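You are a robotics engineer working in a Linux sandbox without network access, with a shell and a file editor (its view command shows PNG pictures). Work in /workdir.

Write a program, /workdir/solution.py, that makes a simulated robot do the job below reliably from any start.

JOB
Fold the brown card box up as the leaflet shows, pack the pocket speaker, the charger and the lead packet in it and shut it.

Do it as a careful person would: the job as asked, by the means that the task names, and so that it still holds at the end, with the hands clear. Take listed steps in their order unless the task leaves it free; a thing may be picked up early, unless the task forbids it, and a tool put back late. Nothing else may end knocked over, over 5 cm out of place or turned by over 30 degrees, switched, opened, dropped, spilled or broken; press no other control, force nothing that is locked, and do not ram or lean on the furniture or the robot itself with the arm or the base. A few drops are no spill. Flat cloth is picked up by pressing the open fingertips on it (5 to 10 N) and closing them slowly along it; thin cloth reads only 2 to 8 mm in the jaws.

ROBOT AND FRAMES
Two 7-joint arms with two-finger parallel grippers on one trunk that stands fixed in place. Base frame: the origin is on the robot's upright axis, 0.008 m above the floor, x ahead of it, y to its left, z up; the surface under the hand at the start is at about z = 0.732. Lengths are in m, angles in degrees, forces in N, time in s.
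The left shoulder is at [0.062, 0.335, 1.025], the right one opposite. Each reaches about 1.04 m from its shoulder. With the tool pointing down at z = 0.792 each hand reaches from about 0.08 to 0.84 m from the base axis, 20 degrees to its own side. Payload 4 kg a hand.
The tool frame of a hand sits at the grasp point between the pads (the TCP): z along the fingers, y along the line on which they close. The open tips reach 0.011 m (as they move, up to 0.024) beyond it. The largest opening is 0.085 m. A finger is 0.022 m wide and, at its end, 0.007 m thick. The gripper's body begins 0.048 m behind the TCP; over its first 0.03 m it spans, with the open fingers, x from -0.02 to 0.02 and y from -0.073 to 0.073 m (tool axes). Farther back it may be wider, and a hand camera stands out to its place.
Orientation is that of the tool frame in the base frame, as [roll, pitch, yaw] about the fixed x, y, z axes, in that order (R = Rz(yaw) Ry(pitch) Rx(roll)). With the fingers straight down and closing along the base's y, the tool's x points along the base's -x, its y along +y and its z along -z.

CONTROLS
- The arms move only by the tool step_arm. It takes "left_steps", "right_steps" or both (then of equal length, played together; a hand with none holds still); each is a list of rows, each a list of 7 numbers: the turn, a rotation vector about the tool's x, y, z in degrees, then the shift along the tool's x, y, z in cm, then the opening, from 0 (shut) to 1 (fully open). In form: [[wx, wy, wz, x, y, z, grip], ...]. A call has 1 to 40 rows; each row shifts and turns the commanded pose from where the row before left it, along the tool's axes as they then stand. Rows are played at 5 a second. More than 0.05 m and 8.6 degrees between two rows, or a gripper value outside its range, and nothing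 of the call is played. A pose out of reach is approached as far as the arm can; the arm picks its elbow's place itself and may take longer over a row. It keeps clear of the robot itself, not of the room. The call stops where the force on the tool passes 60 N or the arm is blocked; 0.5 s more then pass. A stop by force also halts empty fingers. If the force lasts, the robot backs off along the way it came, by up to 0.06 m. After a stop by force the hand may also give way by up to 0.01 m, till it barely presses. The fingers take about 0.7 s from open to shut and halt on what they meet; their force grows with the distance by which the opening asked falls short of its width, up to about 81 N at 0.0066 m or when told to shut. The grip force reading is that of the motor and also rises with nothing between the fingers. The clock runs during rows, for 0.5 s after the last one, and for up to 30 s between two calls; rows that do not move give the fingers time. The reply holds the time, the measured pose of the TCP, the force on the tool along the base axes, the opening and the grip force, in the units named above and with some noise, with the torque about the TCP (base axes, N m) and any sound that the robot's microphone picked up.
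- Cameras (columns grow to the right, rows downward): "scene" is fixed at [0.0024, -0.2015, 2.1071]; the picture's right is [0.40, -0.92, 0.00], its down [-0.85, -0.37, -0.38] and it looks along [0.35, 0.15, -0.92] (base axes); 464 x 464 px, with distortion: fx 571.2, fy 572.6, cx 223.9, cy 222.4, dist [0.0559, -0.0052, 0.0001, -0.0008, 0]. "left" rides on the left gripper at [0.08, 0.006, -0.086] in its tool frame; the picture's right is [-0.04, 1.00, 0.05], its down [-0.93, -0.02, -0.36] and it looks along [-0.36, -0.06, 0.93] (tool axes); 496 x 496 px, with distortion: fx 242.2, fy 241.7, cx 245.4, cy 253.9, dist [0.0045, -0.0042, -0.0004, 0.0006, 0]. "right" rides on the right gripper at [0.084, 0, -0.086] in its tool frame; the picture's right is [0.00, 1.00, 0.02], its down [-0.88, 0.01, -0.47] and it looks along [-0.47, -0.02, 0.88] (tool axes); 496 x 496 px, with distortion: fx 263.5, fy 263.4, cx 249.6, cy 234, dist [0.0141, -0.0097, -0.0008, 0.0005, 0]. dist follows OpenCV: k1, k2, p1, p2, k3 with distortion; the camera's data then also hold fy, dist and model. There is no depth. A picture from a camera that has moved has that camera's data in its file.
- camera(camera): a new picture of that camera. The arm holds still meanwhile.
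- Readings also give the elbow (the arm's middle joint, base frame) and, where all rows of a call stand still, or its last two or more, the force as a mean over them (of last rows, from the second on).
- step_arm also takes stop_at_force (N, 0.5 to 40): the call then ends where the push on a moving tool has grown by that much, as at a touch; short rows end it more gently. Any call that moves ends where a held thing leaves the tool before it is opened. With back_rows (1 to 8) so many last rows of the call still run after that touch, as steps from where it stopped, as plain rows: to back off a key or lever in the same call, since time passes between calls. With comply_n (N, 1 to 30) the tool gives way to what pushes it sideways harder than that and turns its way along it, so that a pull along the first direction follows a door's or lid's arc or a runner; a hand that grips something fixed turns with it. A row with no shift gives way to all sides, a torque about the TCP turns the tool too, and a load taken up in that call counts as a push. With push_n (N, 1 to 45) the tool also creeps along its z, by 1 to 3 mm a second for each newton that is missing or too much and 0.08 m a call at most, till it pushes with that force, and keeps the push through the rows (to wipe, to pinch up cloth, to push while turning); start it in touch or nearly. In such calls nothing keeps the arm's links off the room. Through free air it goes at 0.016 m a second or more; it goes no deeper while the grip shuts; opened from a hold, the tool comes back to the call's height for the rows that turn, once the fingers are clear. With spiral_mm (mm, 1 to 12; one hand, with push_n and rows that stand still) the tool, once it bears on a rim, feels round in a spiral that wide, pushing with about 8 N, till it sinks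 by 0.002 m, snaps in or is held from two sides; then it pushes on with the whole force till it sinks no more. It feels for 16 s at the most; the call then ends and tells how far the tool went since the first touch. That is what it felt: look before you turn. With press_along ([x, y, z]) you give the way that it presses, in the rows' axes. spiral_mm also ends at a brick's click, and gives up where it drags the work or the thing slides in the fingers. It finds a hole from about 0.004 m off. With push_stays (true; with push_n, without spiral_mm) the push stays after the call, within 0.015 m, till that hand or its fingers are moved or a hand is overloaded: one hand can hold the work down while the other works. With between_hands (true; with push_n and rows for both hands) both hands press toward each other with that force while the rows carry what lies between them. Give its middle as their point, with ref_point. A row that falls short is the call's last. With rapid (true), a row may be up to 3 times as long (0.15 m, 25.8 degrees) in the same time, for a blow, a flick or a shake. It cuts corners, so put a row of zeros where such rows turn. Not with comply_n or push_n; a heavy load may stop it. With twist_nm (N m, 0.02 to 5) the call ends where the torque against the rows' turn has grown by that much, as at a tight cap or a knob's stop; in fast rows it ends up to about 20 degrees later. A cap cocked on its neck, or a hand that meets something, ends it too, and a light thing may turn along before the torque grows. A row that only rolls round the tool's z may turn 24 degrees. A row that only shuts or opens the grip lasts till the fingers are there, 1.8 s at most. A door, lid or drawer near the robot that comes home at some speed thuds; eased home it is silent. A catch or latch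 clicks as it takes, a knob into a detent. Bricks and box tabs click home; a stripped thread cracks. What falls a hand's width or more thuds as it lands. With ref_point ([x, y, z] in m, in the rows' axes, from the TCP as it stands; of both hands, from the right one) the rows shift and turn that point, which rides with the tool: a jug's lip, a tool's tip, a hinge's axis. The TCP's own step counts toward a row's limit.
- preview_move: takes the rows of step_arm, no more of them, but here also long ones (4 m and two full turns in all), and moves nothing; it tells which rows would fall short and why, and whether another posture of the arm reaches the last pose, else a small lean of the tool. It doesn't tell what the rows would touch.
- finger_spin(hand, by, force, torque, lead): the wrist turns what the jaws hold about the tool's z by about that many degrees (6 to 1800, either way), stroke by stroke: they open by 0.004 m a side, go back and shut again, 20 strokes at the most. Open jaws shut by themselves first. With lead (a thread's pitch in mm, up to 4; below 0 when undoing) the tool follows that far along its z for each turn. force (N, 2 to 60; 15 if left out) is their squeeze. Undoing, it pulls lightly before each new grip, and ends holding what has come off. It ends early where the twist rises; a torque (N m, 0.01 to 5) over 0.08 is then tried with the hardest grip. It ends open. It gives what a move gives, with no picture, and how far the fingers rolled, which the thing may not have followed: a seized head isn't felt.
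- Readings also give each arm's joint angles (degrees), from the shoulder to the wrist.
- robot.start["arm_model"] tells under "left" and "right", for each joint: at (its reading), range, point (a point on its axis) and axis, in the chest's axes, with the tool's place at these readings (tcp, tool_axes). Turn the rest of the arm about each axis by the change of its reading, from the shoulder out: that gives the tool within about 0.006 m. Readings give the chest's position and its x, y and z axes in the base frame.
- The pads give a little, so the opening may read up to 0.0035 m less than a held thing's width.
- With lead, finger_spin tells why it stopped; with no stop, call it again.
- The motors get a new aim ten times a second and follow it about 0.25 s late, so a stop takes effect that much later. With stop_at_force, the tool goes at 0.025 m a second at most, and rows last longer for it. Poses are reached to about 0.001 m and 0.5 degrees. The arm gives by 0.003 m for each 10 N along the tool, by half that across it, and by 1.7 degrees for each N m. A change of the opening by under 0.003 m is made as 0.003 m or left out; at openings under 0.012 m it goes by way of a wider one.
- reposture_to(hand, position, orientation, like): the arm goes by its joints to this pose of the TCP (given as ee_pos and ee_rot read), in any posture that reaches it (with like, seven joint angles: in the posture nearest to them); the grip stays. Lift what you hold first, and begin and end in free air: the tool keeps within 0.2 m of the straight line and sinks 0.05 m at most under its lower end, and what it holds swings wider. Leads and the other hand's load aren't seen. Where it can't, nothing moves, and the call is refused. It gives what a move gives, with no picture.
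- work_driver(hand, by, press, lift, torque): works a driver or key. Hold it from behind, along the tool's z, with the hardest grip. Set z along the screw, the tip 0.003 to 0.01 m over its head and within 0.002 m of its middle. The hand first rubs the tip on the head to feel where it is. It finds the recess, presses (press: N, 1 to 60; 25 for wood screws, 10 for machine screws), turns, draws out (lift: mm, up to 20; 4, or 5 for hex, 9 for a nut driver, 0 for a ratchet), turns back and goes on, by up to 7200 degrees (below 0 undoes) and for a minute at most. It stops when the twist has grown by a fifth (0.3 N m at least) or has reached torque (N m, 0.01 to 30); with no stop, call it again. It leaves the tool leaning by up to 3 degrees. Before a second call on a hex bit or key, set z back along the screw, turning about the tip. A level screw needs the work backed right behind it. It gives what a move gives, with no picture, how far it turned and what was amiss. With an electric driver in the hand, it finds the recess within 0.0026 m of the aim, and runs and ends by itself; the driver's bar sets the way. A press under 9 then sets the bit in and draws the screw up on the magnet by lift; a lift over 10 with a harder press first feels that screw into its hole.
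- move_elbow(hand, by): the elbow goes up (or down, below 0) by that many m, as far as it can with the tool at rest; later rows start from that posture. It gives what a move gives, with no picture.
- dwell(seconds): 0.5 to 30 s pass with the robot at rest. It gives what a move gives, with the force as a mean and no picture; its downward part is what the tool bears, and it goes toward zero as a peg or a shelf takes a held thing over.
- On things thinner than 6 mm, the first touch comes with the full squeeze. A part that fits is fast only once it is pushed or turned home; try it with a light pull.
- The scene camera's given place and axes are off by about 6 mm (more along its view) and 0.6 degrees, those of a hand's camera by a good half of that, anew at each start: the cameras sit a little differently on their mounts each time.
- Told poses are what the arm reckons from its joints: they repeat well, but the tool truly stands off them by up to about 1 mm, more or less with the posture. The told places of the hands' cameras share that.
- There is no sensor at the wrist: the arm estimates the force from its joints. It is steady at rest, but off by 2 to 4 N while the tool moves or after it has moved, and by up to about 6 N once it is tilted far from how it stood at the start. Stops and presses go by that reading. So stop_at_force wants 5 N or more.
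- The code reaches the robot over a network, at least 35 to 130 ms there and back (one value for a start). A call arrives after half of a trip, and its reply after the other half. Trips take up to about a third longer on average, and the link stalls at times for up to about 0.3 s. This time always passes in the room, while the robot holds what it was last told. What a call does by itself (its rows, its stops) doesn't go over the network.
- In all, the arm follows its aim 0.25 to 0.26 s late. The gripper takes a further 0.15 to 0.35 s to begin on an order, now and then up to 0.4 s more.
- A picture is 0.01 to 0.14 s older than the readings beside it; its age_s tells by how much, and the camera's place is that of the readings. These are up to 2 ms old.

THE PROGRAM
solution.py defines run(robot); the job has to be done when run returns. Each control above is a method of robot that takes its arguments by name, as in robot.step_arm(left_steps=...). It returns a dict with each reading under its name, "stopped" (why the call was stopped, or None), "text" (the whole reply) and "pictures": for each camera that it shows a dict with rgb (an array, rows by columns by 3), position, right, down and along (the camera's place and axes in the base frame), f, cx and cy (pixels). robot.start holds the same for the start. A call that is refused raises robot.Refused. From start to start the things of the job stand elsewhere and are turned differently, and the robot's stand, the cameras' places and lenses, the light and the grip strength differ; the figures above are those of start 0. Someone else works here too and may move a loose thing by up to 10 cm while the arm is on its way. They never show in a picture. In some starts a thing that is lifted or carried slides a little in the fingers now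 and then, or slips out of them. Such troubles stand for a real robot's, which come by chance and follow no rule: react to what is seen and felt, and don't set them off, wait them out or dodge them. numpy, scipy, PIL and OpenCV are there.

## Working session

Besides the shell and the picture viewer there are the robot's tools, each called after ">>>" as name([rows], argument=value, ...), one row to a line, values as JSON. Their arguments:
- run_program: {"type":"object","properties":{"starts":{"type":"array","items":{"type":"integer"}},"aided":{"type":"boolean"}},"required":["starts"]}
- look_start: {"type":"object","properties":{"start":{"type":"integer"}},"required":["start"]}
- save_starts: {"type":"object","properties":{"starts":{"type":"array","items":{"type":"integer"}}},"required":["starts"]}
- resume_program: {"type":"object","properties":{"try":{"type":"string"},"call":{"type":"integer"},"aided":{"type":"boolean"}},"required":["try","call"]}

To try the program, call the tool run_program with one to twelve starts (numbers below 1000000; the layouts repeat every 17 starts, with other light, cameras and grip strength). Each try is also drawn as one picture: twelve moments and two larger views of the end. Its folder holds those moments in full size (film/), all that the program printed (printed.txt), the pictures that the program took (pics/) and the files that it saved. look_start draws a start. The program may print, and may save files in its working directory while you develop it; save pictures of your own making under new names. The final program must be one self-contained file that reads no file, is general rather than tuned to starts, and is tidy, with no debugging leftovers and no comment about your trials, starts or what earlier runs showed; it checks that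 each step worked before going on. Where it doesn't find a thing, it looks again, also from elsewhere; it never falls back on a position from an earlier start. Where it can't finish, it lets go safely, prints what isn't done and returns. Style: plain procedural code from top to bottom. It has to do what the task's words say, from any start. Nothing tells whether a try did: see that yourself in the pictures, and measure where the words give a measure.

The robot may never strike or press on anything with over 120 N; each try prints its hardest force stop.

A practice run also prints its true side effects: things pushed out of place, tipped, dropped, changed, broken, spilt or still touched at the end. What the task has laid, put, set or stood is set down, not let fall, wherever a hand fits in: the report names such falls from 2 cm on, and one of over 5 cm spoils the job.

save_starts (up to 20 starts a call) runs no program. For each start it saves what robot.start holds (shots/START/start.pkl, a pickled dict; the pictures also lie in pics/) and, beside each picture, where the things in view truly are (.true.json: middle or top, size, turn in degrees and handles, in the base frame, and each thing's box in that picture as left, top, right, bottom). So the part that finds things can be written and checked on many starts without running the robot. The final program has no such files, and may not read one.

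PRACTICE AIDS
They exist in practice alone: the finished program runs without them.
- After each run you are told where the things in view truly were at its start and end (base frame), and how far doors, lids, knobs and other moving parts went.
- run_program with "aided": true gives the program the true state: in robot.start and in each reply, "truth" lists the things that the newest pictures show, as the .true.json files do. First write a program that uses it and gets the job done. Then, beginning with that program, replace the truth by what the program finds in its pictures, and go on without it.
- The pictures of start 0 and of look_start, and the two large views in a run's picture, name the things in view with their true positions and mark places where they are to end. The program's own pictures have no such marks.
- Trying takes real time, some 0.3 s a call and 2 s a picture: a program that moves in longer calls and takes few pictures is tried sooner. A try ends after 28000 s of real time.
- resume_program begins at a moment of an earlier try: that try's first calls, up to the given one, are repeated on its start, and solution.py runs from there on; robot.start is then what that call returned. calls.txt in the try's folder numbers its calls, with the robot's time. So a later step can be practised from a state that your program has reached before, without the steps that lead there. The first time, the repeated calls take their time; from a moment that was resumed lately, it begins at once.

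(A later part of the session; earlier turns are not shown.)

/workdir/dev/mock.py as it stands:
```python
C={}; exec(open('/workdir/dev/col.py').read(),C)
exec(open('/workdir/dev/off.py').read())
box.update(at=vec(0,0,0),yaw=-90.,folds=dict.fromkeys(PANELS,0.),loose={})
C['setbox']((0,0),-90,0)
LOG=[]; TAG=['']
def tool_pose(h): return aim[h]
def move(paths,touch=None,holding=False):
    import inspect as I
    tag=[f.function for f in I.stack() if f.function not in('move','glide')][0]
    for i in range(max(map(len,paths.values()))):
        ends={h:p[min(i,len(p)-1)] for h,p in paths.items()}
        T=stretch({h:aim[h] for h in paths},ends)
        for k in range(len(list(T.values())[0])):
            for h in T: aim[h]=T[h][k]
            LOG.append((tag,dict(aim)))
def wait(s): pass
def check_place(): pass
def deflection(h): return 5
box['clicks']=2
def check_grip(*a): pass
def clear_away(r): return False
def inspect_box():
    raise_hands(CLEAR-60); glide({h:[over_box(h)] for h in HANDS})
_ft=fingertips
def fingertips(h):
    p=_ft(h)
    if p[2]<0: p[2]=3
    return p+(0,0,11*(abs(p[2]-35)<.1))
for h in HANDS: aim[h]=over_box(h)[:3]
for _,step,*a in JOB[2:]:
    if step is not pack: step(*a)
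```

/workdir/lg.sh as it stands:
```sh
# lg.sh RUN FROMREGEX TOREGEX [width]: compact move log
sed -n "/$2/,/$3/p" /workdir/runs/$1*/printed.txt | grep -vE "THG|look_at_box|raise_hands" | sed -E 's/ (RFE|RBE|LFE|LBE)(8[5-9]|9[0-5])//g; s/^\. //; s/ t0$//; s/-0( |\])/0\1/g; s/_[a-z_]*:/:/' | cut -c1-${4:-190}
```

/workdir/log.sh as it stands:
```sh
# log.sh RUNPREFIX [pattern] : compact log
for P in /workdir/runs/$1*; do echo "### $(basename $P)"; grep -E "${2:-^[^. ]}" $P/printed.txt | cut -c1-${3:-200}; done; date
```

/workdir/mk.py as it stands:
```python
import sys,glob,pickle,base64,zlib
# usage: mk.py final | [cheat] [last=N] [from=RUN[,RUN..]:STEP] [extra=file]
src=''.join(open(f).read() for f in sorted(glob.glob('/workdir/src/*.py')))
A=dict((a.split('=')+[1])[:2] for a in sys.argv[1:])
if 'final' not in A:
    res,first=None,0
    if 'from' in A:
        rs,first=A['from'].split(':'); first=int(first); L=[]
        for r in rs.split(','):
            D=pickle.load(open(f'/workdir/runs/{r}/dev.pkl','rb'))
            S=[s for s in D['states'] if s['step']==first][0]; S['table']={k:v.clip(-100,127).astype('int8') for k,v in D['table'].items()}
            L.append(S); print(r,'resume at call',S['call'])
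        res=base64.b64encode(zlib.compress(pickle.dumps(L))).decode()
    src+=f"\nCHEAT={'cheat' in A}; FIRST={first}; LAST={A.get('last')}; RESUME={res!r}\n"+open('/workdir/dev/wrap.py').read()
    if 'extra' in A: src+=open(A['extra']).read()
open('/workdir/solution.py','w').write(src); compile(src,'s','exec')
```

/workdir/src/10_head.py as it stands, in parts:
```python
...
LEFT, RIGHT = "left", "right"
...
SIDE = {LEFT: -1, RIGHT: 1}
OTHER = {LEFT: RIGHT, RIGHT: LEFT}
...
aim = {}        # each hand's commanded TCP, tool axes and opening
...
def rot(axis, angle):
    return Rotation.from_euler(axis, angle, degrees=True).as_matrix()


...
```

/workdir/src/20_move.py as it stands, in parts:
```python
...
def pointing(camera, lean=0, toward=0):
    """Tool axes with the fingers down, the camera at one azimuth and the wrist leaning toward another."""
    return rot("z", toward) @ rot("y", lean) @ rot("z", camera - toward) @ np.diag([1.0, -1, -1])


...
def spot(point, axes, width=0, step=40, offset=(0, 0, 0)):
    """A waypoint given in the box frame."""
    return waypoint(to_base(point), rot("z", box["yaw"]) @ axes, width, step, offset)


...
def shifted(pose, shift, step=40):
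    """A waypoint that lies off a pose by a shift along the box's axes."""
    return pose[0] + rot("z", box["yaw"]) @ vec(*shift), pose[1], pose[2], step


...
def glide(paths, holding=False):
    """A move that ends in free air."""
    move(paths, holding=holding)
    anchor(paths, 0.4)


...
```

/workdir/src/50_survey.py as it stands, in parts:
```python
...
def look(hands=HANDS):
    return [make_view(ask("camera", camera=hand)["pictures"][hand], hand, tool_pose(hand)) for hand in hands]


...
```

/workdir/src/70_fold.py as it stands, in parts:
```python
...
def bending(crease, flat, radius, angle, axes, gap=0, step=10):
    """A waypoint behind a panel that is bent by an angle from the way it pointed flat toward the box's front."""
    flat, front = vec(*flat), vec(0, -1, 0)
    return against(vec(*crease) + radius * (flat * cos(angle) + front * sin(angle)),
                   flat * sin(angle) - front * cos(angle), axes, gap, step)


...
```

>>> run_program(starts=[34,36,37,38,40,43,46,47], aided=true)

```text
start 34: the program ran to its end; ended at 620 s after 315 calls; force stops 0; side effects: pocket speaker was let fall 4 cm into its place; picture: runs/052_start34/film.png
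truly, at the start (base frame, m): brown card box middle [0.373, 0.158, 0.734], turned -114.0 degrees; pocket speaker middle [0.613, 0.419, 0.742], turned 80.0 degrees; brown card box inside top [0.375, 0.158, 0.735], turned -114.0 degrees; charger middle [0.446, 0.357, 0.743], turned 79.0 degrees; lead packet middle [0.393, -0.126, 0.741], turned 163.0 degrees; brown card box right back ear middle [0.401, 0.027, 0.734], turned to 0.0 degrees (shut 90.0, open 0.0); brown card box right side middle [0.329, 0.058, 0.734], turned to 0.0 degrees (shut 90.0, open 0.0); brown card box right lid wing middle [0.476, 0.006, 0.734], turned to 0.0 degrees (shut 90.0, open 0.0); brown card box back wall middle [0.446, 0.126, 0.734], turned to -0.0 degrees (shut 90.0, open 0.0); brown card box right front ear middle [0.254, 0.091, 0.734], turned to -0.0 degrees (shut 90.0, open 0.0); brown card box lid middle [0.514, 0.097, 0.734], turned to -0.0 degrees (shut 90.0, open 0.0); brown card box front wall middle [0.3, 0.19, 0.734], turned to -0.0 degrees (shut 90.0, open 0.0); brown card box wall top middle [0.277, 0.2, 0.734], turned to -0.0 degrees (shut 90.0, open 0.0); brown card box lid flap middle [0.577, 0.069, 0.734], turned to 0.0 degrees (shut 90.0, open 0.0); brown card box inner wall middle [0.253, 0.211, 0.734], turned to -0.0 degrees (shut 90.0, open 0.0); brown card box left back ear middle [0.489, 0.227, 0.734], turned to 0.0 degrees (shut 90.0, open 0.0)
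truly, at the end (base frame, m): brown card box inside top [0.419, 0.258, 0.735], turned -98.0 degrees; brown card box left lid wing middle [0.432, 0.338, 0.763], turned to 92.4 degrees (shut 90.0, open 0.0); brown card box left side middle [0.429, 0.344, 0.756], turned to 89.2 degrees (shut 90.0, open 0.0); brown card box right lid wing middle [0.411, 0.176, 0.763], turned to 90.8 degrees (shut 90.0, open 0.0); brown card box right back ear middle [0.462, 0.19, 0.756], turned to 89.3 degrees (shut 90.0, open 0.0); brown card box right side middle [0.406, 0.172, 0.756], turned to 89.6 degrees (shut 90.0, open 0.0); brown card box lid middle [0.424, 0.257, 0.779], turned to 92.2 degrees (shut 90.0, open 0.0); brown card box wall top middle [0.364, 0.265, 0.779], turned to 89.3 degrees (shut 90.0, open 0.0); brown card box back wall middle [0.474, 0.25, 0.756], turned to 87.1 degrees (shut 90.0, open 0.0); brown card box lid flap middle [0.372, 0.264, 0.762], turned to 87.2 degrees (shut 90.0, open 0.0); brown card box inner wall middle [0.368, 0.265, 0.757], turned to 89.8 degrees (shut 90.0, open 0.0); brown card box front wall middle [0.361, 0.265, 0.756], turned to 89.3 degrees (shut 90.0, open 0.0); leaflet middle [0.657, -0.23, 0.865], turned -84.0 degrees
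truly, parts that move: brown card box right back ear turns from 90 (shut) to 0 (open) degrees: 0 at the start, -1.1 to 153.7 on the way, 89.3 at the end; brown card box right side turns from 90 (shut) to 0 (open) degrees: 0 at the start, 0 to 134.8 on the way, 89.6 at the end; brown card box right lid wing turns from 90 (shut) to 0 (open) degrees: 0 at the start, 0 to 154.7 on the way, 90.8 at the end; brown card box back wall turns from 90 (shut) to 0 (open) degrees: -0 at the start, -0.3 to 90.5 on the way, 87.1 at the end; brown card box right front ear turns from 90 (shut) to 0 (open) degrees: -0 at the start, -1.1 to 153.7 on the way, 89.6 at the end; brown card box lid turns from 90 (shut) to 0 (open) degrees: -0 at the start, -0 to 92.3 on the way, 92.2 at the end; brown card box front wall turns from 90 (shut) to 0 (open) degrees: -0 at the start, -0 to 90.6 on the way, 89.3 at the end; brown card box wall top turns from 90 (shut) to 0 (open) degrees: -0 at the start, -0 to 97.1 on the way, 89.3 at the end

start 36: the program ran to its end; ended at 645 s after 330 calls; force stops 0; side effects: none; picture: runs/052_start36/film.png
truly, at the start (base frame, m): brown card box middle [0.522, -0.073, 0.739], turned -73.0 degrees; pocket speaker middle [0.576, -0.282, 0.747], turned 86.0 degrees; brown card box inside top [0.523, -0.072, 0.74], turned -73.0 degrees; charger middle [0.408, 0.163, 0.747], turned 19.0 degrees; lead packet middle [0.563, 0.164, 0.746], turned 63.0 degrees; brown card box right front ear middle [0.476, -0.201, 0.739], turned to -0.0 degrees (shut 90.0, open 0.0); brown card box right side middle [0.554, -0.177, 0.739], turned to 0.0 degrees (shut 90.0, open 0.0); brown card box front wall middle [0.446, -0.096, 0.739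], turned to -0.0 degrees (shut 90.0, open 0.0); brown card box wall top middle [0.421, -0.104, 0.739], turned to -0.0 degrees (shut 90.0, open 0.0); brown card box right back ear middle [0.629, -0.154, 0.739], turned to 0.0 degrees (shut 90.0, open 0.0); brown card box inner wall middle [0.397, -0.111, 0.739], turned to 0.0 degrees (shut 90.0, open 0.0); brown card box left back ear middle [0.565, 0.054, 0.739], turned to 0.0 degrees (shut 90.0, open 0.0); brown card box left side middle [0.489, 0.031, 0.739], turned to 0.0 degrees (shut 90.0, open 0.0); brown card box back wall middle [0.597, -0.049, 0.739], turned to -0.0 degrees (shut 90.0, open 0.0); brown card box left lid wing middle [0.641, 0.067, 0.739], turned to 0.0 degrees (shut 90.0, open 0.0); brown card box right lid wing middle [0.699, -0.121, 0.739], turned to 0.0 degrees (shut 90.0, open 0.0)
truly, at the end (base frame, m): brown card box middle [0.488, 0.038, 0.739], turned -86.0 degrees; brown card box inside top [0.489, 0.038, 0.74], turned -86.0 degrees; brown card box right lid wing middle [0.496, -0.043, 0.766], turned to 92.7 degrees (shut 90.0, open 0.0); brown card box left lid wing middle [0.485, 0.12, 0.766], turned to 90.7 degrees (shut 90.0, open 0.0); brown card box right side middle [0.494, -0.049, 0.761], turned to 89.2 degrees (shut 90.0, open 0.0); brown card box left side middle [0.482, 0.124, 0.761], turned to 89.2 degrees (shut 90.0, open 0.0); brown card box lid middle [0.493, 0.038, 0.782], turned to 91.4 degrees (shut 90.0, open 0.0); brown card box wall top middle [0.434, 0.034, 0.784], turned to 85.9 degrees (shut 90.0, open 0.0); brown card box back wall middle [0.544, 0.042, 0.761], turned to 90.0 degrees (shut 90.0, open 0.0); brown card box lid flap middle [0.441, 0.035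, 0.763], turned to 88.8 degrees (shut 90.0, open 0.0); brown card box inner wall middle [0.438, 0.034, 0.762], turned to 93.2 degrees (shut 90.0, open 0.0); brown card box front wall middle [0.431, 0.034, 0.761], turned to 89.3 degrees (shut 90.0, open 0.0); leaflet middle [0.743, -0.426, 0.87], turned -95.0 degrees
truly, parts that move: brown card box right front ear turns from 90 (shut) to 0 (open) degrees: -0 at the start, -2.7 to 153.6 on the way, 89.6 at the end; brown card box right side turns from 90 (shut) to 0 (open) degrees: 0 at the start, 0 to 135.7 on the way, 89.2 at the end; brown card box front wall turns from 90 (shut) to 0 (open) degrees: -0 at the start, -0 to 90.7 on the way, 89.3 at the end; brown card box wall top turns from 90 (shut) to 0 (open) degrees: -0 at the start, -0 to 97.3 on the way, 85.9 at the end; brown card box right back ear turns from 90 (shut) to 0 (open) degrees: 0 at the start, -2.7 to 152.5 on the way, 89.5 at the end; brown card box inner wall turns from 90 (shut) to 0 (open) degrees: 0 at the start, -5.9 to 109.1 on the way, 93.2 at the end; brown card box left back ear turns from 90 (shut) to 0 (open) degrees: 0 at the start, -3.3 to 153.1 on the way, 89.6 at the end; brown card box left side turns from 90 (shut) to 0 (open) degrees: 0 at the start, 0 to 136 on the way, 89.2 at the end

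start 37: the program ran to its end; ended at 744 s after 384 calls; force stops 0; side effects: none; picture: runs/052_start37/film.png
truly, at the start (base frame, m): brown card box middle [0.368, 0.115, 0.743], turned -79.0 degrees; pocket speaker middle [0.352, 0.42, 0.752], turned 169.0 degrees; brown card box inside top [0.37, 0.115, 0.745], turned -79.0 degrees; charger middle [0.384, -0.169, 0.751], turned 139.0 degrees; lead packet middle [0.541, 0.297, 0.751], turned -149.0 degrees; brown card box right side middle [0.389, 0.008, 0.743], turned to 0.0 degrees (shut 90.0, open 0.0); brown card box right front ear middle [0.309, -0.008, 0.743], turned to -0.0 degrees (shut 90.0, open 0.0); brown card box right back ear middle [0.466, 0.023, 0.743], turned to 0.0 degrees (shut 90.0, open 0.0); brown card box front wall middle [0.29, 0.099, 0.743], turned to -0.0 degrees (shut 90.0, open 0.0); brown card box wall top middle [0.265, 0.094, 0.743], turned to -0.0 degrees (shut 90.0, open 0.0); brown card box back wall middle [0.446, 0.13, 0.743], turned to -0.0 degrees (shut 90.0, open 0.0); brown card box inner wall middle [0.24, 0.09, 0.743], turned to 0.0 degrees (shut 90.0, open 0.0); brown card box right lid wing middle [0.54, 0.049, 0.743], turned to 0.0 degrees (shut 90.0, open 0.0); brown card box lid middle [0.518, 0.144, 0.743], turned to -0.0 degrees (shut 90.0, open 0.0); brown card box left side middle [0.347, 0.222, 0.743], turned to 0.0 degrees (shut 90.0, open 0.0); brown card box left front ear middle [0.267, 0.206, 0.743], turned to -0.0 degrees (shut 90.0, open 0.0)
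truly, at the end (base frame, m): brown card box right lid wing middle [0.423, 0.134, 0.771], turned to 89.9 degrees (shut 90.0, open 0.0); brown card box left lid wing middle [0.409, 0.298, 0.771], turned to 90.0 degrees (shut 90.0, open 0.0); brown card box right side middle [0.418, 0.129, 0.766], turned to 89.4 degrees (shut 90.0, open 0.0); brown card box left back ear middle [0.459, 0.281, 0.766], turned to 89.3 degrees (shut 90.0, open 0.0); brown card box left side middle [0.404, 0.302, 0.766], turned to 89.4 degrees (shut 90.0, open 0.0); brown card box lid middle [0.418, 0.216, 0.788], turned to 93.6 degrees (shut 90.0, open 0.0); brown card box wall top middle [0.358, 0.211, 0.789], turned to 84.6 degrees (shut 90.0, open 0.0); brown card box back wall middle [0.469, 0.221, 0.766], turned to 87.2 degrees (shut 90.0, open 0.0); brown card box lid flap middle [0.366, 0.212, 0.769], turned to 86.0 degrees (shut 90.0, open 0.0); brown card box inner wall middle [0.362, 0.212, 0.767], turned to 94.5 degrees (shut 90.0, open 0.0); brown card box front wall middle [0.354, 0.211, 0.766], turned to 89.4 degrees (shut 90.0, open 0.0); leaflet middle [0.644, -0.281, 0.875], turned -89.0 degrees
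truly, parts that move: brown card box right side turns from 90 (shut) to 0 (open) degrees: 0 at the start, 0 to 135.4 on the way, 89.4 at the end; brown card box right front ear turns from 90 (shut) to 0 (open) degrees: -0 at the start, -2.1 to 154.6 on the way, 89.6 at the end; brown card box right back ear turns from 90 (shut) to 0 (open) degrees: 0 at the start, -2.1 to 152.8 on the way, 89.3 at the end; brown card box front wall turns from 90 (shut) to 0 (open) degrees: -0 at the start, -0 to 90.7 on the way, 89.4 at the end; brown card box wall top turns from 90 (shut) to 0 (open) degrees: -0 at the start, -0 to 92.3 on the way, 84.6 at the end; brown card box back wall turns from 90 (shut) to 0 (open) degrees: -0 at the start, -0.4 to 90.5 on the way, 87.2 at the end; brown card box inner wall turns from 90 (shut) to 0 (open) degrees: 0 at the start, -6.6 to 110.5 on the way, 94.5 at the end; brown card box right lid wing turns from 90 (shut) to 0 (open) degrees: 0 at the start, 0 to 153.9 on the way, 89.9 at the end

start 38: the program ran to its end; ended at 638 s after 330 calls; force stops 0; side effects: none; picture: runs/052_start38/film.png
truly, at the start (base frame, m): brown card box middle [0.455, -0.12, 0.75], turned -90.0 degrees; pocket speaker middle [0.477, -0.316, 0.759], turned 159.0 degrees; brown card box inside top [0.456, -0.12, 0.752], turned -90.0 degrees; charger middle [0.417, 0.074, 0.759], turned -78.0 degrees; lead packet middle [0.46, 0.143, 0.758], turned 138.0 degrees; brown card box left back ear middle [0.533, -0.011, 0.75], turned to 0.0 degrees (shut 90.0, open 0.0); brown card box left side middle [0.455, -0.011, 0.75], turned to 0.0 degrees (shut 90.0, open 0.0); brown card box left lid wing middle [0.611, -0.022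, 0.75], turned to 0.0 degrees (shut 90.0, open 0.0); brown card box right side middle [0.455, -0.229, 0.75], turned to 0.0 degrees (shut 90.0, open 0.0); brown card box right back ear middle [0.533, -0.229, 0.75], turned to 0.0 degrees (shut 90.0, open 0.0); brown card box left front ear middle [0.373, -0.011, 0.75], turned to -0.0 degrees (shut 90.0, open 0.0); brown card box right front ear middle [0.373, -0.229, 0.75], turned to -0.0 degrees (shut 90.0, open 0.0); brown card box back wall middle [0.534, -0.12, 0.75], turned to -0.0 degrees (shut 90.0, open 0.0); brown card box lid middle [0.608, -0.12, 0.75], turned to -0.0 degrees (shut 90.0, open 0.0); brown card box right lid wing middle [0.61, -0.218, 0.75], turned to 0.0 degrees (shut 90.0, open 0.0); brown card box front wall middle [0.375, -0.12, 0.75], turned to -0.0 degrees (shut 90.0, open 0.0)
truly, at the end (base frame, m): brown card box right lid wing middle [0.489, -0.104, 0.778], turned to 90.1 degrees (shut 90.0, open 0.0); brown card box left lid wing middle [0.482, 0.06, 0.778], turned to 92.1 degrees (shut 90.0, open 0.0); brown card box right side middle [0.484, -0.109, 0.773], turned to 89.4 degrees (shut 90.0, open 0.0); brown card box left side middle [0.477, 0.065, 0.773], turned to 89.4 degrees (shut 90.0, open 0.0); brown card box lid middle [0.488, -0.022, 0.794], turned to 93.9 degrees (shut 90.0, open 0.0); brown card box back wall middle [0.538, -0.019, 0.773], turned to 87.3 degrees (shut 90.0, open 0.0); brown card box wall top middle [0.427, -0.024, 0.796], turned to 82.9 degrees (shut 90.0, open 0.0); brown card box lid flap middle [0.436, -0.024, 0.775], turned to 85.7 degrees (shut 90.0, open 0.0); brown card box inner wall middle [0.431, -0.024, 0.774], turned to 96.1 degrees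 (shut 90.0, open 0.0); brown card box front wall middle [0.424, -0.024, 0.773], turned to 89.4 degrees (shut 90.0, open 0.0); leaflet middle [0.595, -0.553, 0.881], turned -100.0 degrees
truly, parts that move: brown card box left back ear turns from 90 (shut) to 0 (open) degrees: 0 at the start, -1.8 to 151.9 on the way, 89.4 at the end; brown card box left side turns from 90 (shut) to 0 (open) degrees: 0 at the start, 0 to 135.2 on the way, 89.4 at the end; brown card box left lid wing turns from 90 (shut) to 0 (open) degrees: 0 at the start, -0.5 to 160.1 on the way, 92.1 at the end; brown card box right side turns from 90 (shut) to 0 (open) degrees: 0 at the start, 0 to 134.8 on the way, 89.4 at the end; brown card box right back ear turns from 90 (shut) to 0 (open) degrees: 0 at the start, -1.1 to 153.9 on the way, 89.4 at the end; brown card box left front ear turns from 90 (shut) to 0 (open) degrees: -0 at the start, -1.8 to 153.3 on the way, 89.6 at the end; brown card box right front ear turns from 90 (shut) to 0 (open) degrees: -0 at the start, -1.1 to 153.8 on the way, 89.6 at the end; brown card box back wall turns from 90 (shut) to 0 (open) degrees: -0 at the start, -0.5 to 90.3 on the way, 87.3 at the end

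start 40: the program ran to its end; ended at 663 s after 334 calls; force stops 0; side effects: none; picture: runs/052_start40/film.png
truly, at the start (base frame, m): brown card box middle [0.461, 0.165, 0.738], turned -43.0 degrees; pocket speaker middle [0.535, 0.434, 0.746], turned -28.0 degrees; brown card box inside top [0.463, 0.166, 0.739], turned -43.0 degrees; charger middle [0.47, -0.052, 0.746], turned -33.0 degrees; lead packet middle [0.375, 0.472, 0.746], turned -14.0 degrees; brown card box inner wall middle [0.372, 0.07, 0.738], turned to 0.0 degrees (shut 90.0, open 0.0); brown card box wall top middle [0.389, 0.088, 0.738], turned to -0.0 degrees (shut 90.0, open 0.0); brown card box front wall middle [0.407, 0.107, 0.738], turned to -0.0 degrees (shut 90.0, open 0.0); brown card box right front ear middle [0.484, 0.03, 0.738], turned to -0.0 degrees (shut 90.0, open 0.0); brown card box left front ear middle [0.326, 0.18, 0.738], turned to -0.0 degrees (shut 90.0, open 0.0); brown card box right side middle [0.541, 0.09, 0.738], turned to 0.0 degrees (shut 90.0, open 0.0); brown card box left side middle [0.382, 0.24, 0.738], turned to 0.0 degrees (shut 90.0, open 0.0); brown card box back wall middle [0.516, 0.222, 0.738], turned to -0.0 degrees (shut 90.0, open 0.0); brown card box right back ear middle [0.595, 0.147, 0.738], turned to 0.0 degrees (shut 90.0, open 0.0); brown card box left back ear middle [0.436, 0.297, 0.738], turned to 0.0 degrees (shut 90.0, open 0.0); brown card box left lid wing middle [0.497, 0.345, 0.738], turned to 0.0 degrees (shut 90.0, open 0.0)
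truly, at the end (base frame, m): brown card box middle [0.442, 0.198, 0.738], turned -85.0 degrees; brown card box inside top [0.443, 0.199, 0.739], turned -85.0 degrees; brown card box right lid wing middle [0.452, 0.118, 0.766], turned to 91.7 degrees (shut 90.0, open 0.0); brown card box left lid wing middle [0.437, 0.281, 0.766], turned to 89.2 degrees (shut 90.0, open 0.0); brown card box right side middle [0.45, 0.112, 0.761], turned to 89.1 degrees (shut 90.0, open 0.0); brown card box left side middle [0.434, 0.285, 0.761], turned to 89.1 degrees (shut 90.0, open 0.0); brown card box lid middle [0.447, 0.199, 0.782], turned to 90.6 degrees (shut 90.0, open 0.0); brown card box wall top middle [0.388, 0.193, 0.784], turned to 82.5 degrees (shut 90.0, open 0.0); brown card box back wall middle [0.498, 0.204, 0.761], turned to 90.0 degrees (shut 90.0, open 0.0); brown card box lid flap middle [0.396, 0.194, 0.764], turned to 89.5 degrees (shut 90.0, open 0.0); brown card box inner wall middle [0.392, 0.194, 0.762], turned to 96.5 degrees (shut 90.0, open 0.0); brown card box front wall middle [0.385, 0.193, 0.761], turned to 89.4 degrees (shut 90.0, open 0.0); leaflet middle [0.796, -0.127, 0.869], turned -76.0 degrees
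truly, parts that move: brown card box inner wall turns from 90 (shut) to 0 (open) degrees: 0 at the start, -4.8 to 121.8 on the way, 96.5 at the end; brown card box wall top turns from 90 (shut) to 0 (open) degrees: -0 at the start, -0 to 89.2 on the way, 82.5 at the end; brown card box front wall turns from 90 (shut) to 0 (open) degrees: -0 at the start, -0.1 to 90.7 on the way, 89.4 at the end; brown card box right front ear turns from 90 (shut) to 0 (open) degrees: -0 at the start, -1.4 to 153.3 on the way, 89.6 at the end; brown card box left front ear turns from 90 (shut) to 0 (open) degrees: -0 at the start, -3.5 to 153.8 on the way, 89.6 at the end; brown card box right side turns from 90 (shut) to 0 (open) degrees: 0 at the start, 0 to 135 on the way, 89.1 at the end; brown card box left side turns from 90 (shut) to 0 (open) degrees: 0 at the start, 0 to 136.1 on the way, 89.1 at the end; brown card box back wall turns from 90 (shut) to 0 (open) degrees: -0 at the start, -0.4 to 90.5 on the way, 90 at the end

start 43: the program ran to its end; ended at 759 s after 385 calls; force stops 0; side effects: none; picture: runs/052_start43/film.png
truly, at the start (base frame, m): brown card box middle [0.514, 0.035, 0.751], turned 69.0 degrees; pocket speaker middle [0.702, 0.226, 0.76], turned 81.0 degrees; brown card box inside top [0.513, 0.035, 0.753], turned 69.0 degrees; charger middle [0.362, -0.129, 0.759], turned 53.0 degrees; lead packet middle [0.47, 0.225, 0.759], turned -51.0 degrees; brown card box left front ear middle [0.551, -0.097, 0.751], turned to -0.0 degrees (shut 90.0, open 0.0); brown card box left side middle [0.475, -0.067, 0.751], turned to 0.0 degrees (shut 90.0, open 0.0); brown card box front wall middle [0.588, 0.006, 0.751], turned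 to -0.0 degrees (shut 90.0, open 0.0); brown card box wall top middle [0.612, -0.004, 0.751], turned to -0.0 degrees (shut 90.0, open 0.0); brown card box right back ear middle [0.481, 0.165, 0.751], turned to 0.0 degrees (shut 90.0, open 0.0); brown card box inner wall middle [0.636, -0.013, 0.751], turned to 0.0 degrees (shut 90.0, open 0.0); brown card box left back ear middle [0.401, -0.038, 0.751], turned to 0.0 degrees (shut 90.0, open 0.0); brown card box right lid wing middle [0.405, 0.183, 0.751], turned to 0.0 degrees (shut 90.0, open 0.0); brown card box right side middle [0.554, 0.136, 0.751], turned to 0.0 degrees (shut 90.0, open 0.0); brown card box back wall middle [0.441, 0.064, 0.751], turned to -0.0 degrees (shut 90.0, open 0.0); brown card box right front ear middle [0.63, 0.106, 0.751], turned to -0.0 degrees (shut 90.0, open 0.0)
truly, at the end (base frame, m): brown card box right lid wing middle [0.472, 0.005, 0.78], turned to 92.2 degrees (shut 90.0, open 0.0); brown card box left lid wing middle [0.459, 0.168, 0.78], turned to 89.7 degrees (shut 90.0, open 0.0); brown card box right side middle [0.467, 0.0, 0.774], turned to 89.3 degrees (shut 90.0, open 0.0); brown card box left side middle [0.454, 0.173, 0.774], turned to 89.9 degrees (shut 90.0, open 0.0); brown card box lid middle [0.468, 0.087, 0.796], turned to 93.1 degrees (shut 90.0, open 0.0); brown card box wall top middle [0.407, 0.082, 0.797], turned to 82.9 degrees (shut 90.0, open 0.0); brown card box back wall middle [0.518, 0.091, 0.774], turned to 87.2 degrees (shut 90.0, open 0.0); brown card box lid flap middle [0.416, 0.083, 0.778], turned to 86.4 degrees (shut 90.0, open 0.0); brown card box inner wall middle [0.411, 0.082, 0.775], turned to 96.1 degrees (shut 90.0, open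 0.0); brown card box front wall middle [0.404, 0.082, 0.774], turned to 89.4 degrees (shut 90.0, open 0.0); leaflet middle [0.708, -0.375, 0.883], turned -95.0 degrees
truly, parts that move: brown card box left front ear turns from 90 (shut) to 0 (open) degrees: -0 at the start, -3.2 to 154.8 on the way, 89.6 at the end; brown card box left side turns from 90 (shut) to 0 (open) degrees: 0 at the start, 0 to 136 on the way, 89.9 at the end; brown card box front wall turns from 90 (shut) to 0 (open) degrees: -0 at the start, -0.1 to 90.7 on the way, 89.4 at the end; brown card box wall top turns from 90 (shut) to 0 (open) degrees: -0 at the start, -0 to 88.9 on the way, 82.9 at the end; brown card box right back ear turns from 90 (shut) to 0 (open) degrees: 0 at the start, -2.1 to 153.1 on the way, 89.3 at the end; brown card box inner wall turns from 90 (shut) to 0 (open) degrees: 0 at the start, -3.4 to 123.2 on the way, 96.1 at the end; brown card box left back ear turns from 90 (shut) to 0 (open) degrees: 0 at the start, -3.2 to 152.1 on the way, 89.4 at the end; brown card box right lid wing turns from 90 (shut) to 0 (open) degrees: 0 at the start, 0 to 157 on the way, 92.2 at the end

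start 46: the program ran to its end; ended at 550 s after 260 calls; force stops 0; side effects: none; picture: runs/052_start46/film.png
truly, at the start (base frame, m): brown card box middle [0.401, 0.016, 0.75], turned -92.0 degrees; pocket speaker middle [0.557, 0.189, 0.759], turned 122.0 degrees; brown card box inside top [0.403, 0.016, 0.751], turned -92.0 degrees; charger middle [0.687, 0.013, 0.759], turned 120.0 degrees; lead packet middle [0.315, -0.213, 0.758], turned -29.0 degrees; brown card box left back ear middle [0.483, 0.123, 0.75], turned to 0.0 degrees (shut 90.0, open 0.0); brown card box left side middle [0.405, 0.126, 0.75], turned to 0.0 degrees (shut 90.0, open 0.0); brown card box left lid wing middle [0.56, 0.109, 0.75], turned to 0.0 degrees (shut 90.0, open 0.0); brown card box left front ear middle [0.323, 0.128, 0.75], turned to -0.0 degrees (shut 90.0, open 0.0); brown card box right back ear middle [0.476, -0.095, 0.75], turned to 0.0 degrees (shut 90.0, open 0.0); brown card box right lid wing middle [0.553, -0.087, 0.75], turned to 0.0 degrees (shut 90.0, open 0.0); brown card box back wall middle [0.48, 0.014, 0.75], turned to -0.0 degrees (shut 90.0, open 0.0); brown card box right side middle [0.397, -0.093, 0.75], turned to 0.0 degrees (shut 90.0, open 0.0); brown card box lid middle [0.554, 0.011, 0.75], turned to -0.0 degrees (shut 90.0, open 0.0); leaflet middle [0.61, -0.479, 0.881], turned -104.0 degrees; brown card box lid flap middle [0.624, 0.009, 0.75], turned to 0.0 degrees (shut 90.0, open 0.0)
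truly, at the end (base frame, m): brown card box middle [0.44, 0.05, 0.75], turned -94.0 degrees; pocket speaker middle [0.571, 0.279, 0.759], turned 122.0 degrees; brown card box inside top [0.442, 0.05, 0.751], turned -94.0 degrees; charger middle [0.721, 0.233, 0.759], turned 119.0 degrees; lead packet middle [0.315, -0.213, 0.758], turned -29.0 degrees; brown card box wall top middle [0.387, 0.054, 0.796], turned to 76.5 degrees (shut 90.0, open 0.0); brown card box inner wall middle [0.39, 0.054, 0.774], turned to 102.3 degrees (shut 90.0, open 0.0); brown card box front wall middle [0.383, 0.054, 0.773], turned to 89.5 degrees (shut 90.0, open 0.0); brown card box left lid wing middle [0.568, 0.118, 0.826], turned to 103.5 degrees (shut 90.0, open 0.0); brown card box right side middle [0.433, -0.037, 0.773], turned to 88.9 degrees (shut 90.0, open 0.0); brown card box right back ear middle [0.489, -0.016, 0.773], turned to 88.0 degrees (shut 90.0, open 0.0); brown card box left side middle [0.447, 0.136, 0.773], turned to 88.9 degrees (shut 90.0, open 0.0); brown card box left back ear middle [0.498, 0.107, 0.773], turned to 88.9 degrees (shut 90.0, open 0.0); brown card box back wall middle [0.514, 0.044, 0.765], turned to 40.1 degrees (shut 90.0, open 0.0); brown card box lid flap middle [0.599, 0.037, 0.86], turned to 86.5 degrees (shut 90.0, open 0.0); brown card box lid middle [0.57, 0.04, 0.812], turned to -0.1 degrees (shut 90.0, open 0.0)
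truly, parts that move: brown card box left back ear turns from 90 (shut) to 0 (open) degrees: 0 at the start, -3.5 to 152.1 on the way, 88.9 at the end; brown card box left side turns from 90 (shut) to 0 (open) degrees: 0 at the start, 0 to 136.1 on the way, 88.9 at the end; brown card box left lid wing turns from 90 (shut) to 0 (open) degrees: 0 at the start, -0.3 to 172 on the way, 103.5 at the end; brown card box left front ear turns from 90 (shut) to 0 (open) degrees: -0 at the start, -3.5 to 153 on the way, 89.6 at the end; brown card box right back ear turns from 90 (shut) to 0 (open) degrees: 0 at the start, -0.8 to 150.8 on the way, 88 at the end; brown card box right lid wing turns from 90 (shut) to 0 (open) degrees: 0 at the start, -1.2 to 2.5 on the way, -0.2 at the end; brown card box back wall turns from 90 (shut) to 0 (open) degrees: -0 at the start, -0.4 to 86.9 on the way, 40.1 at the end; brown card box right side turns from 90 (shut) to 0 (open) degrees: 0 at the start, 0 to 134.6 on the way, 88.9 at the end

start 47: the program ran to its end; ended at 715 s after 351 calls; force stops 0; side effects: none; picture: runs/052_start47/film.png
truly, at the start (base frame, m): brown card box middle [0.452, 0.083, 0.735], turned -120.0 degrees; pocket speaker middle [0.598, 0.235, 0.744], turned 71.0 degrees; brown card box inside top [0.453, 0.082, 0.737], turned -120.0 degrees; charger middle [0.517, 0.339, 0.744], turned 125.0 degrees; lead packet middle [0.518, -0.254, 0.743], turned 162.0 degrees; brown card box right lid wing middle [0.537, -0.08, 0.735], turned to 0.0 degrees (shut 90.0, open 0.0); brown card box right back ear middle [0.465, -0.051, 0.735], turned to 0.0 degrees (shut 90.0, open 0.0); brown card box lid middle [0.584, 0.006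, 0.735], turned to -0.0 degrees (shut 90.0, open 0.0); brown card box lid flap middle [0.644, -0.029, 0.735], turned to 0.0 degrees (shut 90.0, open 0.0); brown card box back wall middle [0.52, 0.043, 0.735], turned to -0.0 degrees (shut 90.0, open 0.0); brown card box right side middle [0.397, -0.012, 0.735], turned to 0.0 degrees (shut 90.0, open 0.0); leaflet middle [0.663, -0.348, 0.866], turned -92.0 degrees; brown card box left front ear middle [0.436, 0.218, 0.735], turned to -0.0 degrees (shut 90.0, open 0.0); brown card box left lid wing middle [0.636, 0.089, 0.735], turned to 0.0 degrees (shut 90.0, open 0.0); brown card box left side middle [0.506, 0.177, 0.735], turned to 0.0 degrees (shut 90.0, open 0.0); brown card box right front ear middle [0.326, 0.029, 0.735], turned to -0.0 degrees (shut 90.0, open 0.0)
truly, at the end (base frame, m): brown card box middle [0.472, 0.184, 0.735], turned -96.0 degrees; brown card box left lid wing middle [0.485, 0.266, 0.765], turned to 87.5 degrees (shut 90.0, open 0.0); brown card box right lid wing middle [0.468, 0.103, 0.765], turned to 92.9 degrees (shut 90.0, open 0.0); brown card box left side middle [0.481, 0.27, 0.758], turned to 89.4 degrees (shut 90.0, open 0.0); brown card box right side middle [0.463, 0.098, 0.758], turned to 89.6 degrees (shut 90.0, open 0.0); brown card box lid middle [0.479, 0.183, 0.781], turned to 92.3 degrees (shut 90.0, open 0.0); brown card box wall top middle [0.419, 0.19, 0.78], turned to 86.4 degrees (shut 90.0, open 0.0); brown card box back wall middle [0.529, 0.178, 0.758], turned to 87.1 degrees (shut 90.0, open 0.0); brown card box lid flap middle [0.427, 0.189, 0.763], turned to 87.1 degrees (shut 90.0, open 0.0); brown card box inner wall middle [0.423, 0.19, 0.758], turned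 to 92.7 degrees (shut 90.0, open 0.0); brown card box front wall middle [0.415, 0.19, 0.758], turned to 89.3 degrees (shut 90.0, open 0.0)
truly, parts that move: brown card box right lid wing turns from 90 (shut) to 0 (open) degrees: 0 at the start, 0 to 158.9 on the way, 92.9 at the end; brown card box right back ear turns from 90 (shut) to 0 (open) degrees: 0 at the start, -2.5 to 152.7 on the way, 89.3 at the end; brown card box lid turns from 90 (shut) to 0 (open) degrees: -0 at the start, -0 to 92.3 on the way, 92.3 at the end; brown card box lid flap turns from 90 (shut) to 0 (open) degrees: 0 at the start, -0.8 to 117 on the way, 87.1 at the end; brown card box back wall turns from 90 (shut) to 0 (open) degrees: -0 at the start, -0.5 to 90.5 on the way, 87.1 at the end; brown card box right side turns from 90 (shut) to 0 (open) degrees: 0 at the start, 0 to 135.6 on the way, 89.6 at the end; brown card box left front ear turns from 90 (shut) to 0 (open) degrees: -0 at the start, -3 to 155.5 on the way, 89.6 at the end; brown card box left lid wing turns from 90 (shut) to 0 (open) degrees: 0 at the start, -0.2 to 149.5 on the way, 87.5 at the end
```

```bash
cd /workdir && ./log.sh 052 '^(>>|[a-z]|St|CH|Tr|END)' 150 | sed -E 's/ (RFE|RBE|LFE|LBE)(8[5-9]|9[0-5])//g'; for r in runs/052*; do grep BARE $r/printed.txt | cut -c6- | tr ' \n' ': '; echo; done
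```

```text
### 052_start34
>> 152 ['stopped in row 3 (right hand): the held thing left the tool; the commanded pose is now the measured one']
>> 161 ['heard: click, click']
the pocket speaker has slipped out; trying again
>> 236 ['stopped in row 1 (left hand): the held thing left the tool; the commanded pose is now the measured one']
END 315 t=620 FW89 WT89 IW90 BW87 LID92 FLA87 RS90 RW91 LS89 LW92 err[-0.1 -1.0 0.5 -0.5] t0
### 052_start36
>> 173 ['stopped in row 6 (right hand): the held thing left the tool; the commanded pose is now the measured one']
>> 180 ['heard: click, click']
END 330 t=645 FW89 WT86 IW93 BW90 LID91 FLA89 RS89 RW93 LS89 LW91 err[-0.1 0.4 0.4 0.0] t0
### 052_start37
>> 69 ['stopped in row 5 (left hand): the held thing left the tool; the commanded pose is now the measured one']
the arm stopped: stopped in row 5 (left hand): the held thing left the tool; the commanded pose is now the measured one; trying again
>> 212 ['heard: click, click']
>> 279 ['stopped in row 2 (left hand): the held thing left the tool; the commanded pose is now the measured one']
the arm stopped: stopped in row 2 (left hand): the held thing left the tool; the commanded pose is now the measured one; trying again
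>> 350 ['stopped in row 7 (left hand): the held thing left the tool; the commanded pose is now the measured one']
END 384 t=744 FW89 WT85 IW94 BW87 LID94 FLA86 RS89 RW90 LS89 LW90 err[-0.4 -0.1 -0.2 0.4] t0
### 052_start38
>> 172 ['stopped in row 12 (right hand): the held thing left the tool; the commanded pose is now the measured one']
>> 179 ['heard: click, click']
>> 296 ['stopped in row 7 (left hand): the held thing left the tool; the commanded pose is now the measured one']
END 330 t=638 FW89 WT83 IW96 BW87 LID94 FLA86 RS89 RW90 LS89 LW92 err[-0.5 -0.4 -0.2 -0.6] t0
### 052_start40
>> 185 ['heard: click, click']
END 334 t=662 FW89 WT82 IW96 BW90 LID91 FLA90 RS89 RW92 LS89 LW89 err[1.1 0.2 0.1 -0.4] t0
### 052_start43
>> 224 ['heard: click, click']
END 385 t=759 FW89 WT83 IW96 BW87 LID93 FLA86 RS89 RW92 LS90 LW90 err[0.3 0.1 0.0 -0.4] t0
### 052_start46
>> 176 ['stopped in row 11 (right hand): the held thing left the tool; the commanded pose is now the measured one']
>> 183 ['heard: click, click']
the right wing is not folded; trying again
the right hand does not hold the lid; trying again
>> 258 ['left hand out of reach, approached as far as the arm can: row 19 (row 19: joint 2, 7 at its end (1 is at the shoulder); short by 0.013 m and 
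Stopped, as a pose is out of reach. Not done: folding the back wall, the wings and the flap, packing the pocket speaker, packing the charger, packing 
END 260 t=550 FW90 WT76 IW102 BW40 FLA86 RS89 LS89 LW104 err[-0.1 -0.2 -0.1 0.5] t0
### 052_start47
>> 185 ['heard: click, click']
the fingers don't get round the lead packet; trying again
END 351 t=715 FW89 WT86 IW93 BW87 LID92 FLA87 RS90 RW93 LS89 LW88 err[0.6 -0.3 0.2 0.2] t0
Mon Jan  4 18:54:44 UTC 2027
0:0.00 1:0.00 2:0.01 3:0.02 4:0.01 5:0.01 6:0.01 7:0.03 9:0.06 10:0.01 11:0.03 11:0.03 
0:0.00 1:0.00 2:0.00 3:0.02 4:0.01 5:0.00 6:0.00 7:0.02 8:0.01 9:0.05 10:0.06 11:0.00 11:0.02 
0:0.00 1:0.00 2:0.00 3:0.03 4:0.01 5:0.00 6:0.00 7:0.02 8:0.00 9:0.01 10:0.05 11:0.00 11:0.02 
0:0.00 1:0.01 2:0.00 3:0.02 4:0.01 5:0.01 6:0.00 7:0.01 8:0.03 9:0.03 10:0.04 11:0.03 11:0.03 
0:0.01 1:0.00 2:0.01 3:0.04 4:0.00 5:0.01 6:0.00 7:0.02 8:0.01 9:0.02 10:0.01 11:0.00 11:0.03 
0:0.01 1:0.00 1:0.00 1:0.00 2:0.00 3:0.05 4:0.01 5:0.01 6:0.01 7:0.03 8:0.02 9:0.05 10:0.05 11:0.02 11:0.02 
0:0.00 1:0.00 2:0.01 3:0.02 4:0.00 5:0.00 6:0.00 7:0.02 7:0.02 
0:0.01 1:0.00 2:0.01 3:0.03 4:0.01 5:0.01 6:0.01 7:0.02 8:0.02 9:0.05 10:0.05 11:0.01 11:0.03 
```

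```bash
cd /workdir && cat > lg.sh <<'E'
# lg.sh RUN FROMREGEX TOREGEX [width]: compact move log
sed -n "/$2/,/$3/p" /workdir/runs/$1*/printed.txt | sed "/$3/q" | grep -vE "THG|look_at_box|raise_hands|BARE" | sed -E 's/ (RFE|RBE|LFE|LBE)(8[5-9]|9[0-5])//g; s/ FW(89|90) WT(7[6-9]|8.|90) IW(9.|89|10[0-3]) / /; s/ (RS|LS)(89|90)( |$)/ /g; s/ (RS|LS)(89|90)( |$)/ /g; s/^\. //; s/ t0$//; s/-0( |\])/0\1/g; s/_[a-z_]*:/:/' | cut -c1-${4:-190}
E
./lg.sh 052_start46 "step 7" "trying" 170; ./lg.sh 052_start46 "lock_tabs" "LOC" 170;  ./lg.sh 052_start34 "step 8" "step 9" | cut -d'|' -f1 | tail -9;  ./lg.sh 052_start47 "step 10" "trying" | cut -d'|' -f1 | tail -4; sed -n '/step 10/,/step 11/p' runs/052_start47/printed.txt | grep THG | cut -c1-100
```

```text
== step 7 fold_lid () call 189 t=374
LOC 192 [0.95] 476 60 272 err[0.7 -0.3 -0.1 -0.3] t0  0.1s
193 380 raise:1273 R[28 -54 15] e[0 1 -1] F[0 -1 -2] w36.4/0 L[-150 133 98] e[0 -1 1] F[0 0 2] w40.3/0 | err[0.7 -0.3 -0.1 -0.3]
196 382 raise:1276 R[28 -55 14] e[0 1 0] F[-1 -2 -1] w9.5/32 | err[0.7 -1.3 -0.1 -0.3]
198 385 raise:1278 R[28 -60 43] e[0 1 0] F[0 -2 -3] w9.5/32 | err[0.5 -4.3 46.9 -0.3] t19
199 388 raise:1279 L[-58 132 98] e[0 0 0] F[2 -1 1] w2.9/27 | err[-0.5 -4.3 46.9 -0.3] t20
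201 392 raise:1283 R[28 -55 15] e[0 2 -1] F[1 -2 0] w9.5/32 L[-58 57 90] e[0 -1 0] F[0 3 3] w2.9/28 | BW86 LID5 err[-0.4 -2.3 -0.1 0.7]
203 398 raise:1286 R[28 -54 84] e[0 1 0] F[0 -2 0] w34.4/0 | BW83 LID7 err[-0.5 -5.3 -0.1 -0.3]
204 403 fold:1296 R[110 84 110] e[0 0 1] F[2 -3 -2] w0.0/26 | BW82 LID8 err[-0.5 -6.3 -0.1 -0.3]
205 406 fold:1298 R[64 40 108] e[-7 -3 0] F[12 0 0] w0.0/25 | BW82 LID9 RW2 LW12 err[-21.1 -19.4 -0.1 -12.3]
207 416 fold:1300 R[150 21 130] e[0 -1 0] F[3 -2 -2] w0.0/26 | BW80 LID9 RW-1 err[0.4 -7.3 -0.1 -0.3]
208 420 hand:1310 R[36 57 127] e[-1 0 0] F[-1 0 0] w40.3/0 | BW80 LID9 RW-1 err[0.4 -7.3 -0.1 -0.3]
209 421 hand:1311 R[35 57 127] e[0 0 0] F[1 -1 0] w3.2/27 | BW81 LID9 RW-1 err[0.4 -7.3 -0.1 -0.3]
211 425 hand:1313 L[-151 56 89] e[1 0 0] F[1 -1 2] w30.1/0 | BW80 LID9 RW-1 err[0.4 -7.3 -0.1 -0.3]
212 429 fold:1296 L[-108 84 113] e[0 0 0] F[0 0 1] w0.0/26 | BW80 LID9 RW-1 err[0.4 -8.3 -0.1 -0.3]
213 432 fold:1298 L[-56 36 108] e[1 1 0] F[-3 -2 0] w0.0/26 | BW79 LID10 FLA1 RW-1 LW152 err[2.5 -4.4 -0.1 -0.3]
215 441 fold:1300 L[-150 20 130] e[0 0 0] F[0 -1 1] w0.0/26 | BW80 LID9 RW-1 LW90 err[0.4 -7.3 -0.1 -0.3]
216 445 fold:1321 L[-40 -59 18] e[0 -1 0] F[0 0 -1] w36.0/0 | BW80 LID9 RW-1 LW90 err[0.4 -7.3 -0.1 -0.3]
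217 446 fold:1322 L[-40 -55 18] e[0 0 0] F[1 -1 0] w9.5/32 | BW80 LID5 RW-1 LW90 err[0.6 -2.3 -0.1 -0.3]
219 450 fold:1324 R[36 57 159] e[-1 -1 0] F[-1 -1 -1] w2.9/27 | BW80 LID6 FLA-1 RW-1 LW90 err[0.7 -1.3 -0.1 -0.3]
221 457 fold:1328 R[35 196 35] e[0 0 0] F[-3 -6 -2] w2.9/27 | BW10 FLA117 RW-1 LW90 err[0.7 -0.3 -0.1 -0.3]
223 466 fold:1330 R[35 113 144] e[0 0 0] F[-1 -4 -2] w2.9/26 | BW61 LID4 FLA65 RW-1 LW90 err[0.7 -1.3 0.9 -0.3] t1
225 472 fold:1332 R[35 101 180] e[0 0 0] F[0 -3 -1] w30.1/0 | BW27 LID4 FLA68 RW-1 LW90 err[0.7 -1.3 -0.1 -0.3]
226 474 fold:1333 L[-41 -55 100] e[1 0 0] F[-1 0 -1] w36.4/0 | BW27 FLA68 RW-1 LW90 err[0.7 -1.3 -0.1 -0.3]
LOC 230 [0.93] 475 60 272 err[0.5 0.2 -0.1 -0.2] t0 BW26/27 FLA70/68 RW0/-1 LW90/90 0.2s
the right wing is not folded; trying again
181 360 lock:1195 L[-59 -52 60] e[0 0 0] F[1 1 1] w0.0/26 | FW91 WT60 IW120 RS88 LS91 err[0.4 0.1 4.9 -0.0] t2
182 362 lock:1197 L[-60 -51 54] e[0 -1 -12] F[-1 -3 27] w0.0/22 R[37 -53 8] e[-1 0 2] F[2 0 -7] w9.2/14 | FW90 WT67 IW113 BW1 RS88 LS91 err[1.3 0.1 3.9 -0.0] t2
>> 183 ['heard: click, click']
183 365 lock:1198 R[36 -53 11] e[0 0 -1] F[0 -2 1] w10.1/2 | err[0.4 0.1 -0.1 -1.0]
184 369 lock:1203 L[-59 -49 51] e[0 -3 -16] F[-2 -3 35] w0.0/22 R[36 -54 9] e[0 1 1] F[-1 -2 -1] w14.0/0 | FW91 WT83 IW96 err[0.4 0.1 -0.1 -1.0]
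185 371 fold:1225 L[-90 -49 122] e[0 0 0] F[1 0 0] w0.0/25 R[37 -54 109] e[-1 1 1] F[-1 -1 -2] w30.1/0 | err[0.4 0.1 -0.1 -1.0]
LOC 189 [0.95] 477 60 272 err[0.5 -1.0 -0.1 -0.3] t0 FW89/89 RS91/89 LS91/89 0.2s
232 474 pick:919 L[-215 116 7] e[0 0 0] F[0 -1 1] w55.9/0 
233 476 pick:919 L[-214 116 8] e[0 -1 -1] F[1 -1 1] w55.9/17 
234 477 pick:921 L[-214 116 39] e[0 0 -1] F[0 0 0] w55.9/16 
235 481 pack:991 L[-43 6 70] e[0 0 0] F[2 0 2] w63.5/0 
the pocket speaker has slipped out; trying again
>> 236 ['stopped in row 1 (left hand): the held thing left the tool; the commanded pose is now the measured one']
237 485 let:335 L[-43 6 137] e[0 0 -1] F[0 0 0] w83.6/0 R[653 71 395] e[0 0 -1] F[0 2 -1] w85.0/0 
LOC 241 [0.9] 427 256 261 err[0.4 -0.2 0.5 -0.3] t0 BW28/28 0.2s
== step 9 pack ('charger',) call 241 t=490
293 598 hover:894 R[430 91 55] e[1 0 0] F[1 2 1] w84.8/0 
295 600 pick:910 R[421 90 32] e[1 0 0] F[1 -1 1] w76.0/0 
296 602 pick:911 R[421 90 17] e[0 0 0] F[1 -1 3] w76.0/0 
the fingers don't get round the lead packet; trying again
THG 289 | cha 471 134 27x44 e 0.3 4.5 l-0.5 a2 | poc 485 225 53x53 e 0.1 -1.9 l-0.5 a0
THG 292 | lea 517 -254 37x65 e -0.8 0.5 l2.6 a-2
THG 294 | lea 517 -245 36x62 e -1.5 -3.7 l0.1 a-0
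THG 301 | cha 471 133 26x44 e -0.1 3.3 l-1.2 a-1 | poc 485 225 53x53 e 0.1 -1.9 l-0.2 a0
THG 304 | lea 520 -189 37x64 e -0.6 -1.2 l2.2 a-0
THG 308 | lea 520 -188 37x64 e -1.0 0.0 l2.3 a-0
THG 310 | lea 519 -188 36x62 e -2.1 0.4 l-0.2 a-1
THG 327 | cha 471 135 26x45 e 0.3 4.7 l-0.4 a0 | poc 485 225 53x53 e 0.1 -1.8 l-0.3 a0
```

```bash
cd /workdir; sed -i 's/^def check_place(): pass/def check_place(): pass\ndef search_fold(*a): pass/' dev/mock.py; cat > tmp/x2.py <<'E'

def fold_wing(hand):
    def on_wing(angle, gap=0, step=10):
        return bending((way * 81.9, 56.5, 112), (way, 0, 0), 27, angle, axes, gap, step)
    way = SIDE[hand]
    axes = rot("x", 12) @ pointing(90, 35, 0) if hand == RIGHT else rot("z", 12) @ pointing(90, 65, 180)
    glide({hand: [spot((way * 165, 0, 112), axes)] * (hand == RIGHT) + [spot((way * 165, 95, 112), axes), on_wing(0, 14, 25)]})
    for angle in range(0, 106, 15):
        move({hand: [on_wing(angle)], OTHER[hand]: [shifted(aim[OTHER[hand]], (0, 0, 0))]})
        if angle in (30, 60): look([hand])
    glide({hand: [on_wing(80, 10), spot((way * 150, 20, 130), axes)]})
def fold_flap(): raise RuntimeError
E
python3 mk.py cheat from=052_start46:7 extra=tmp/x2.py
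```

```text
052_start46 resume at call 189
```

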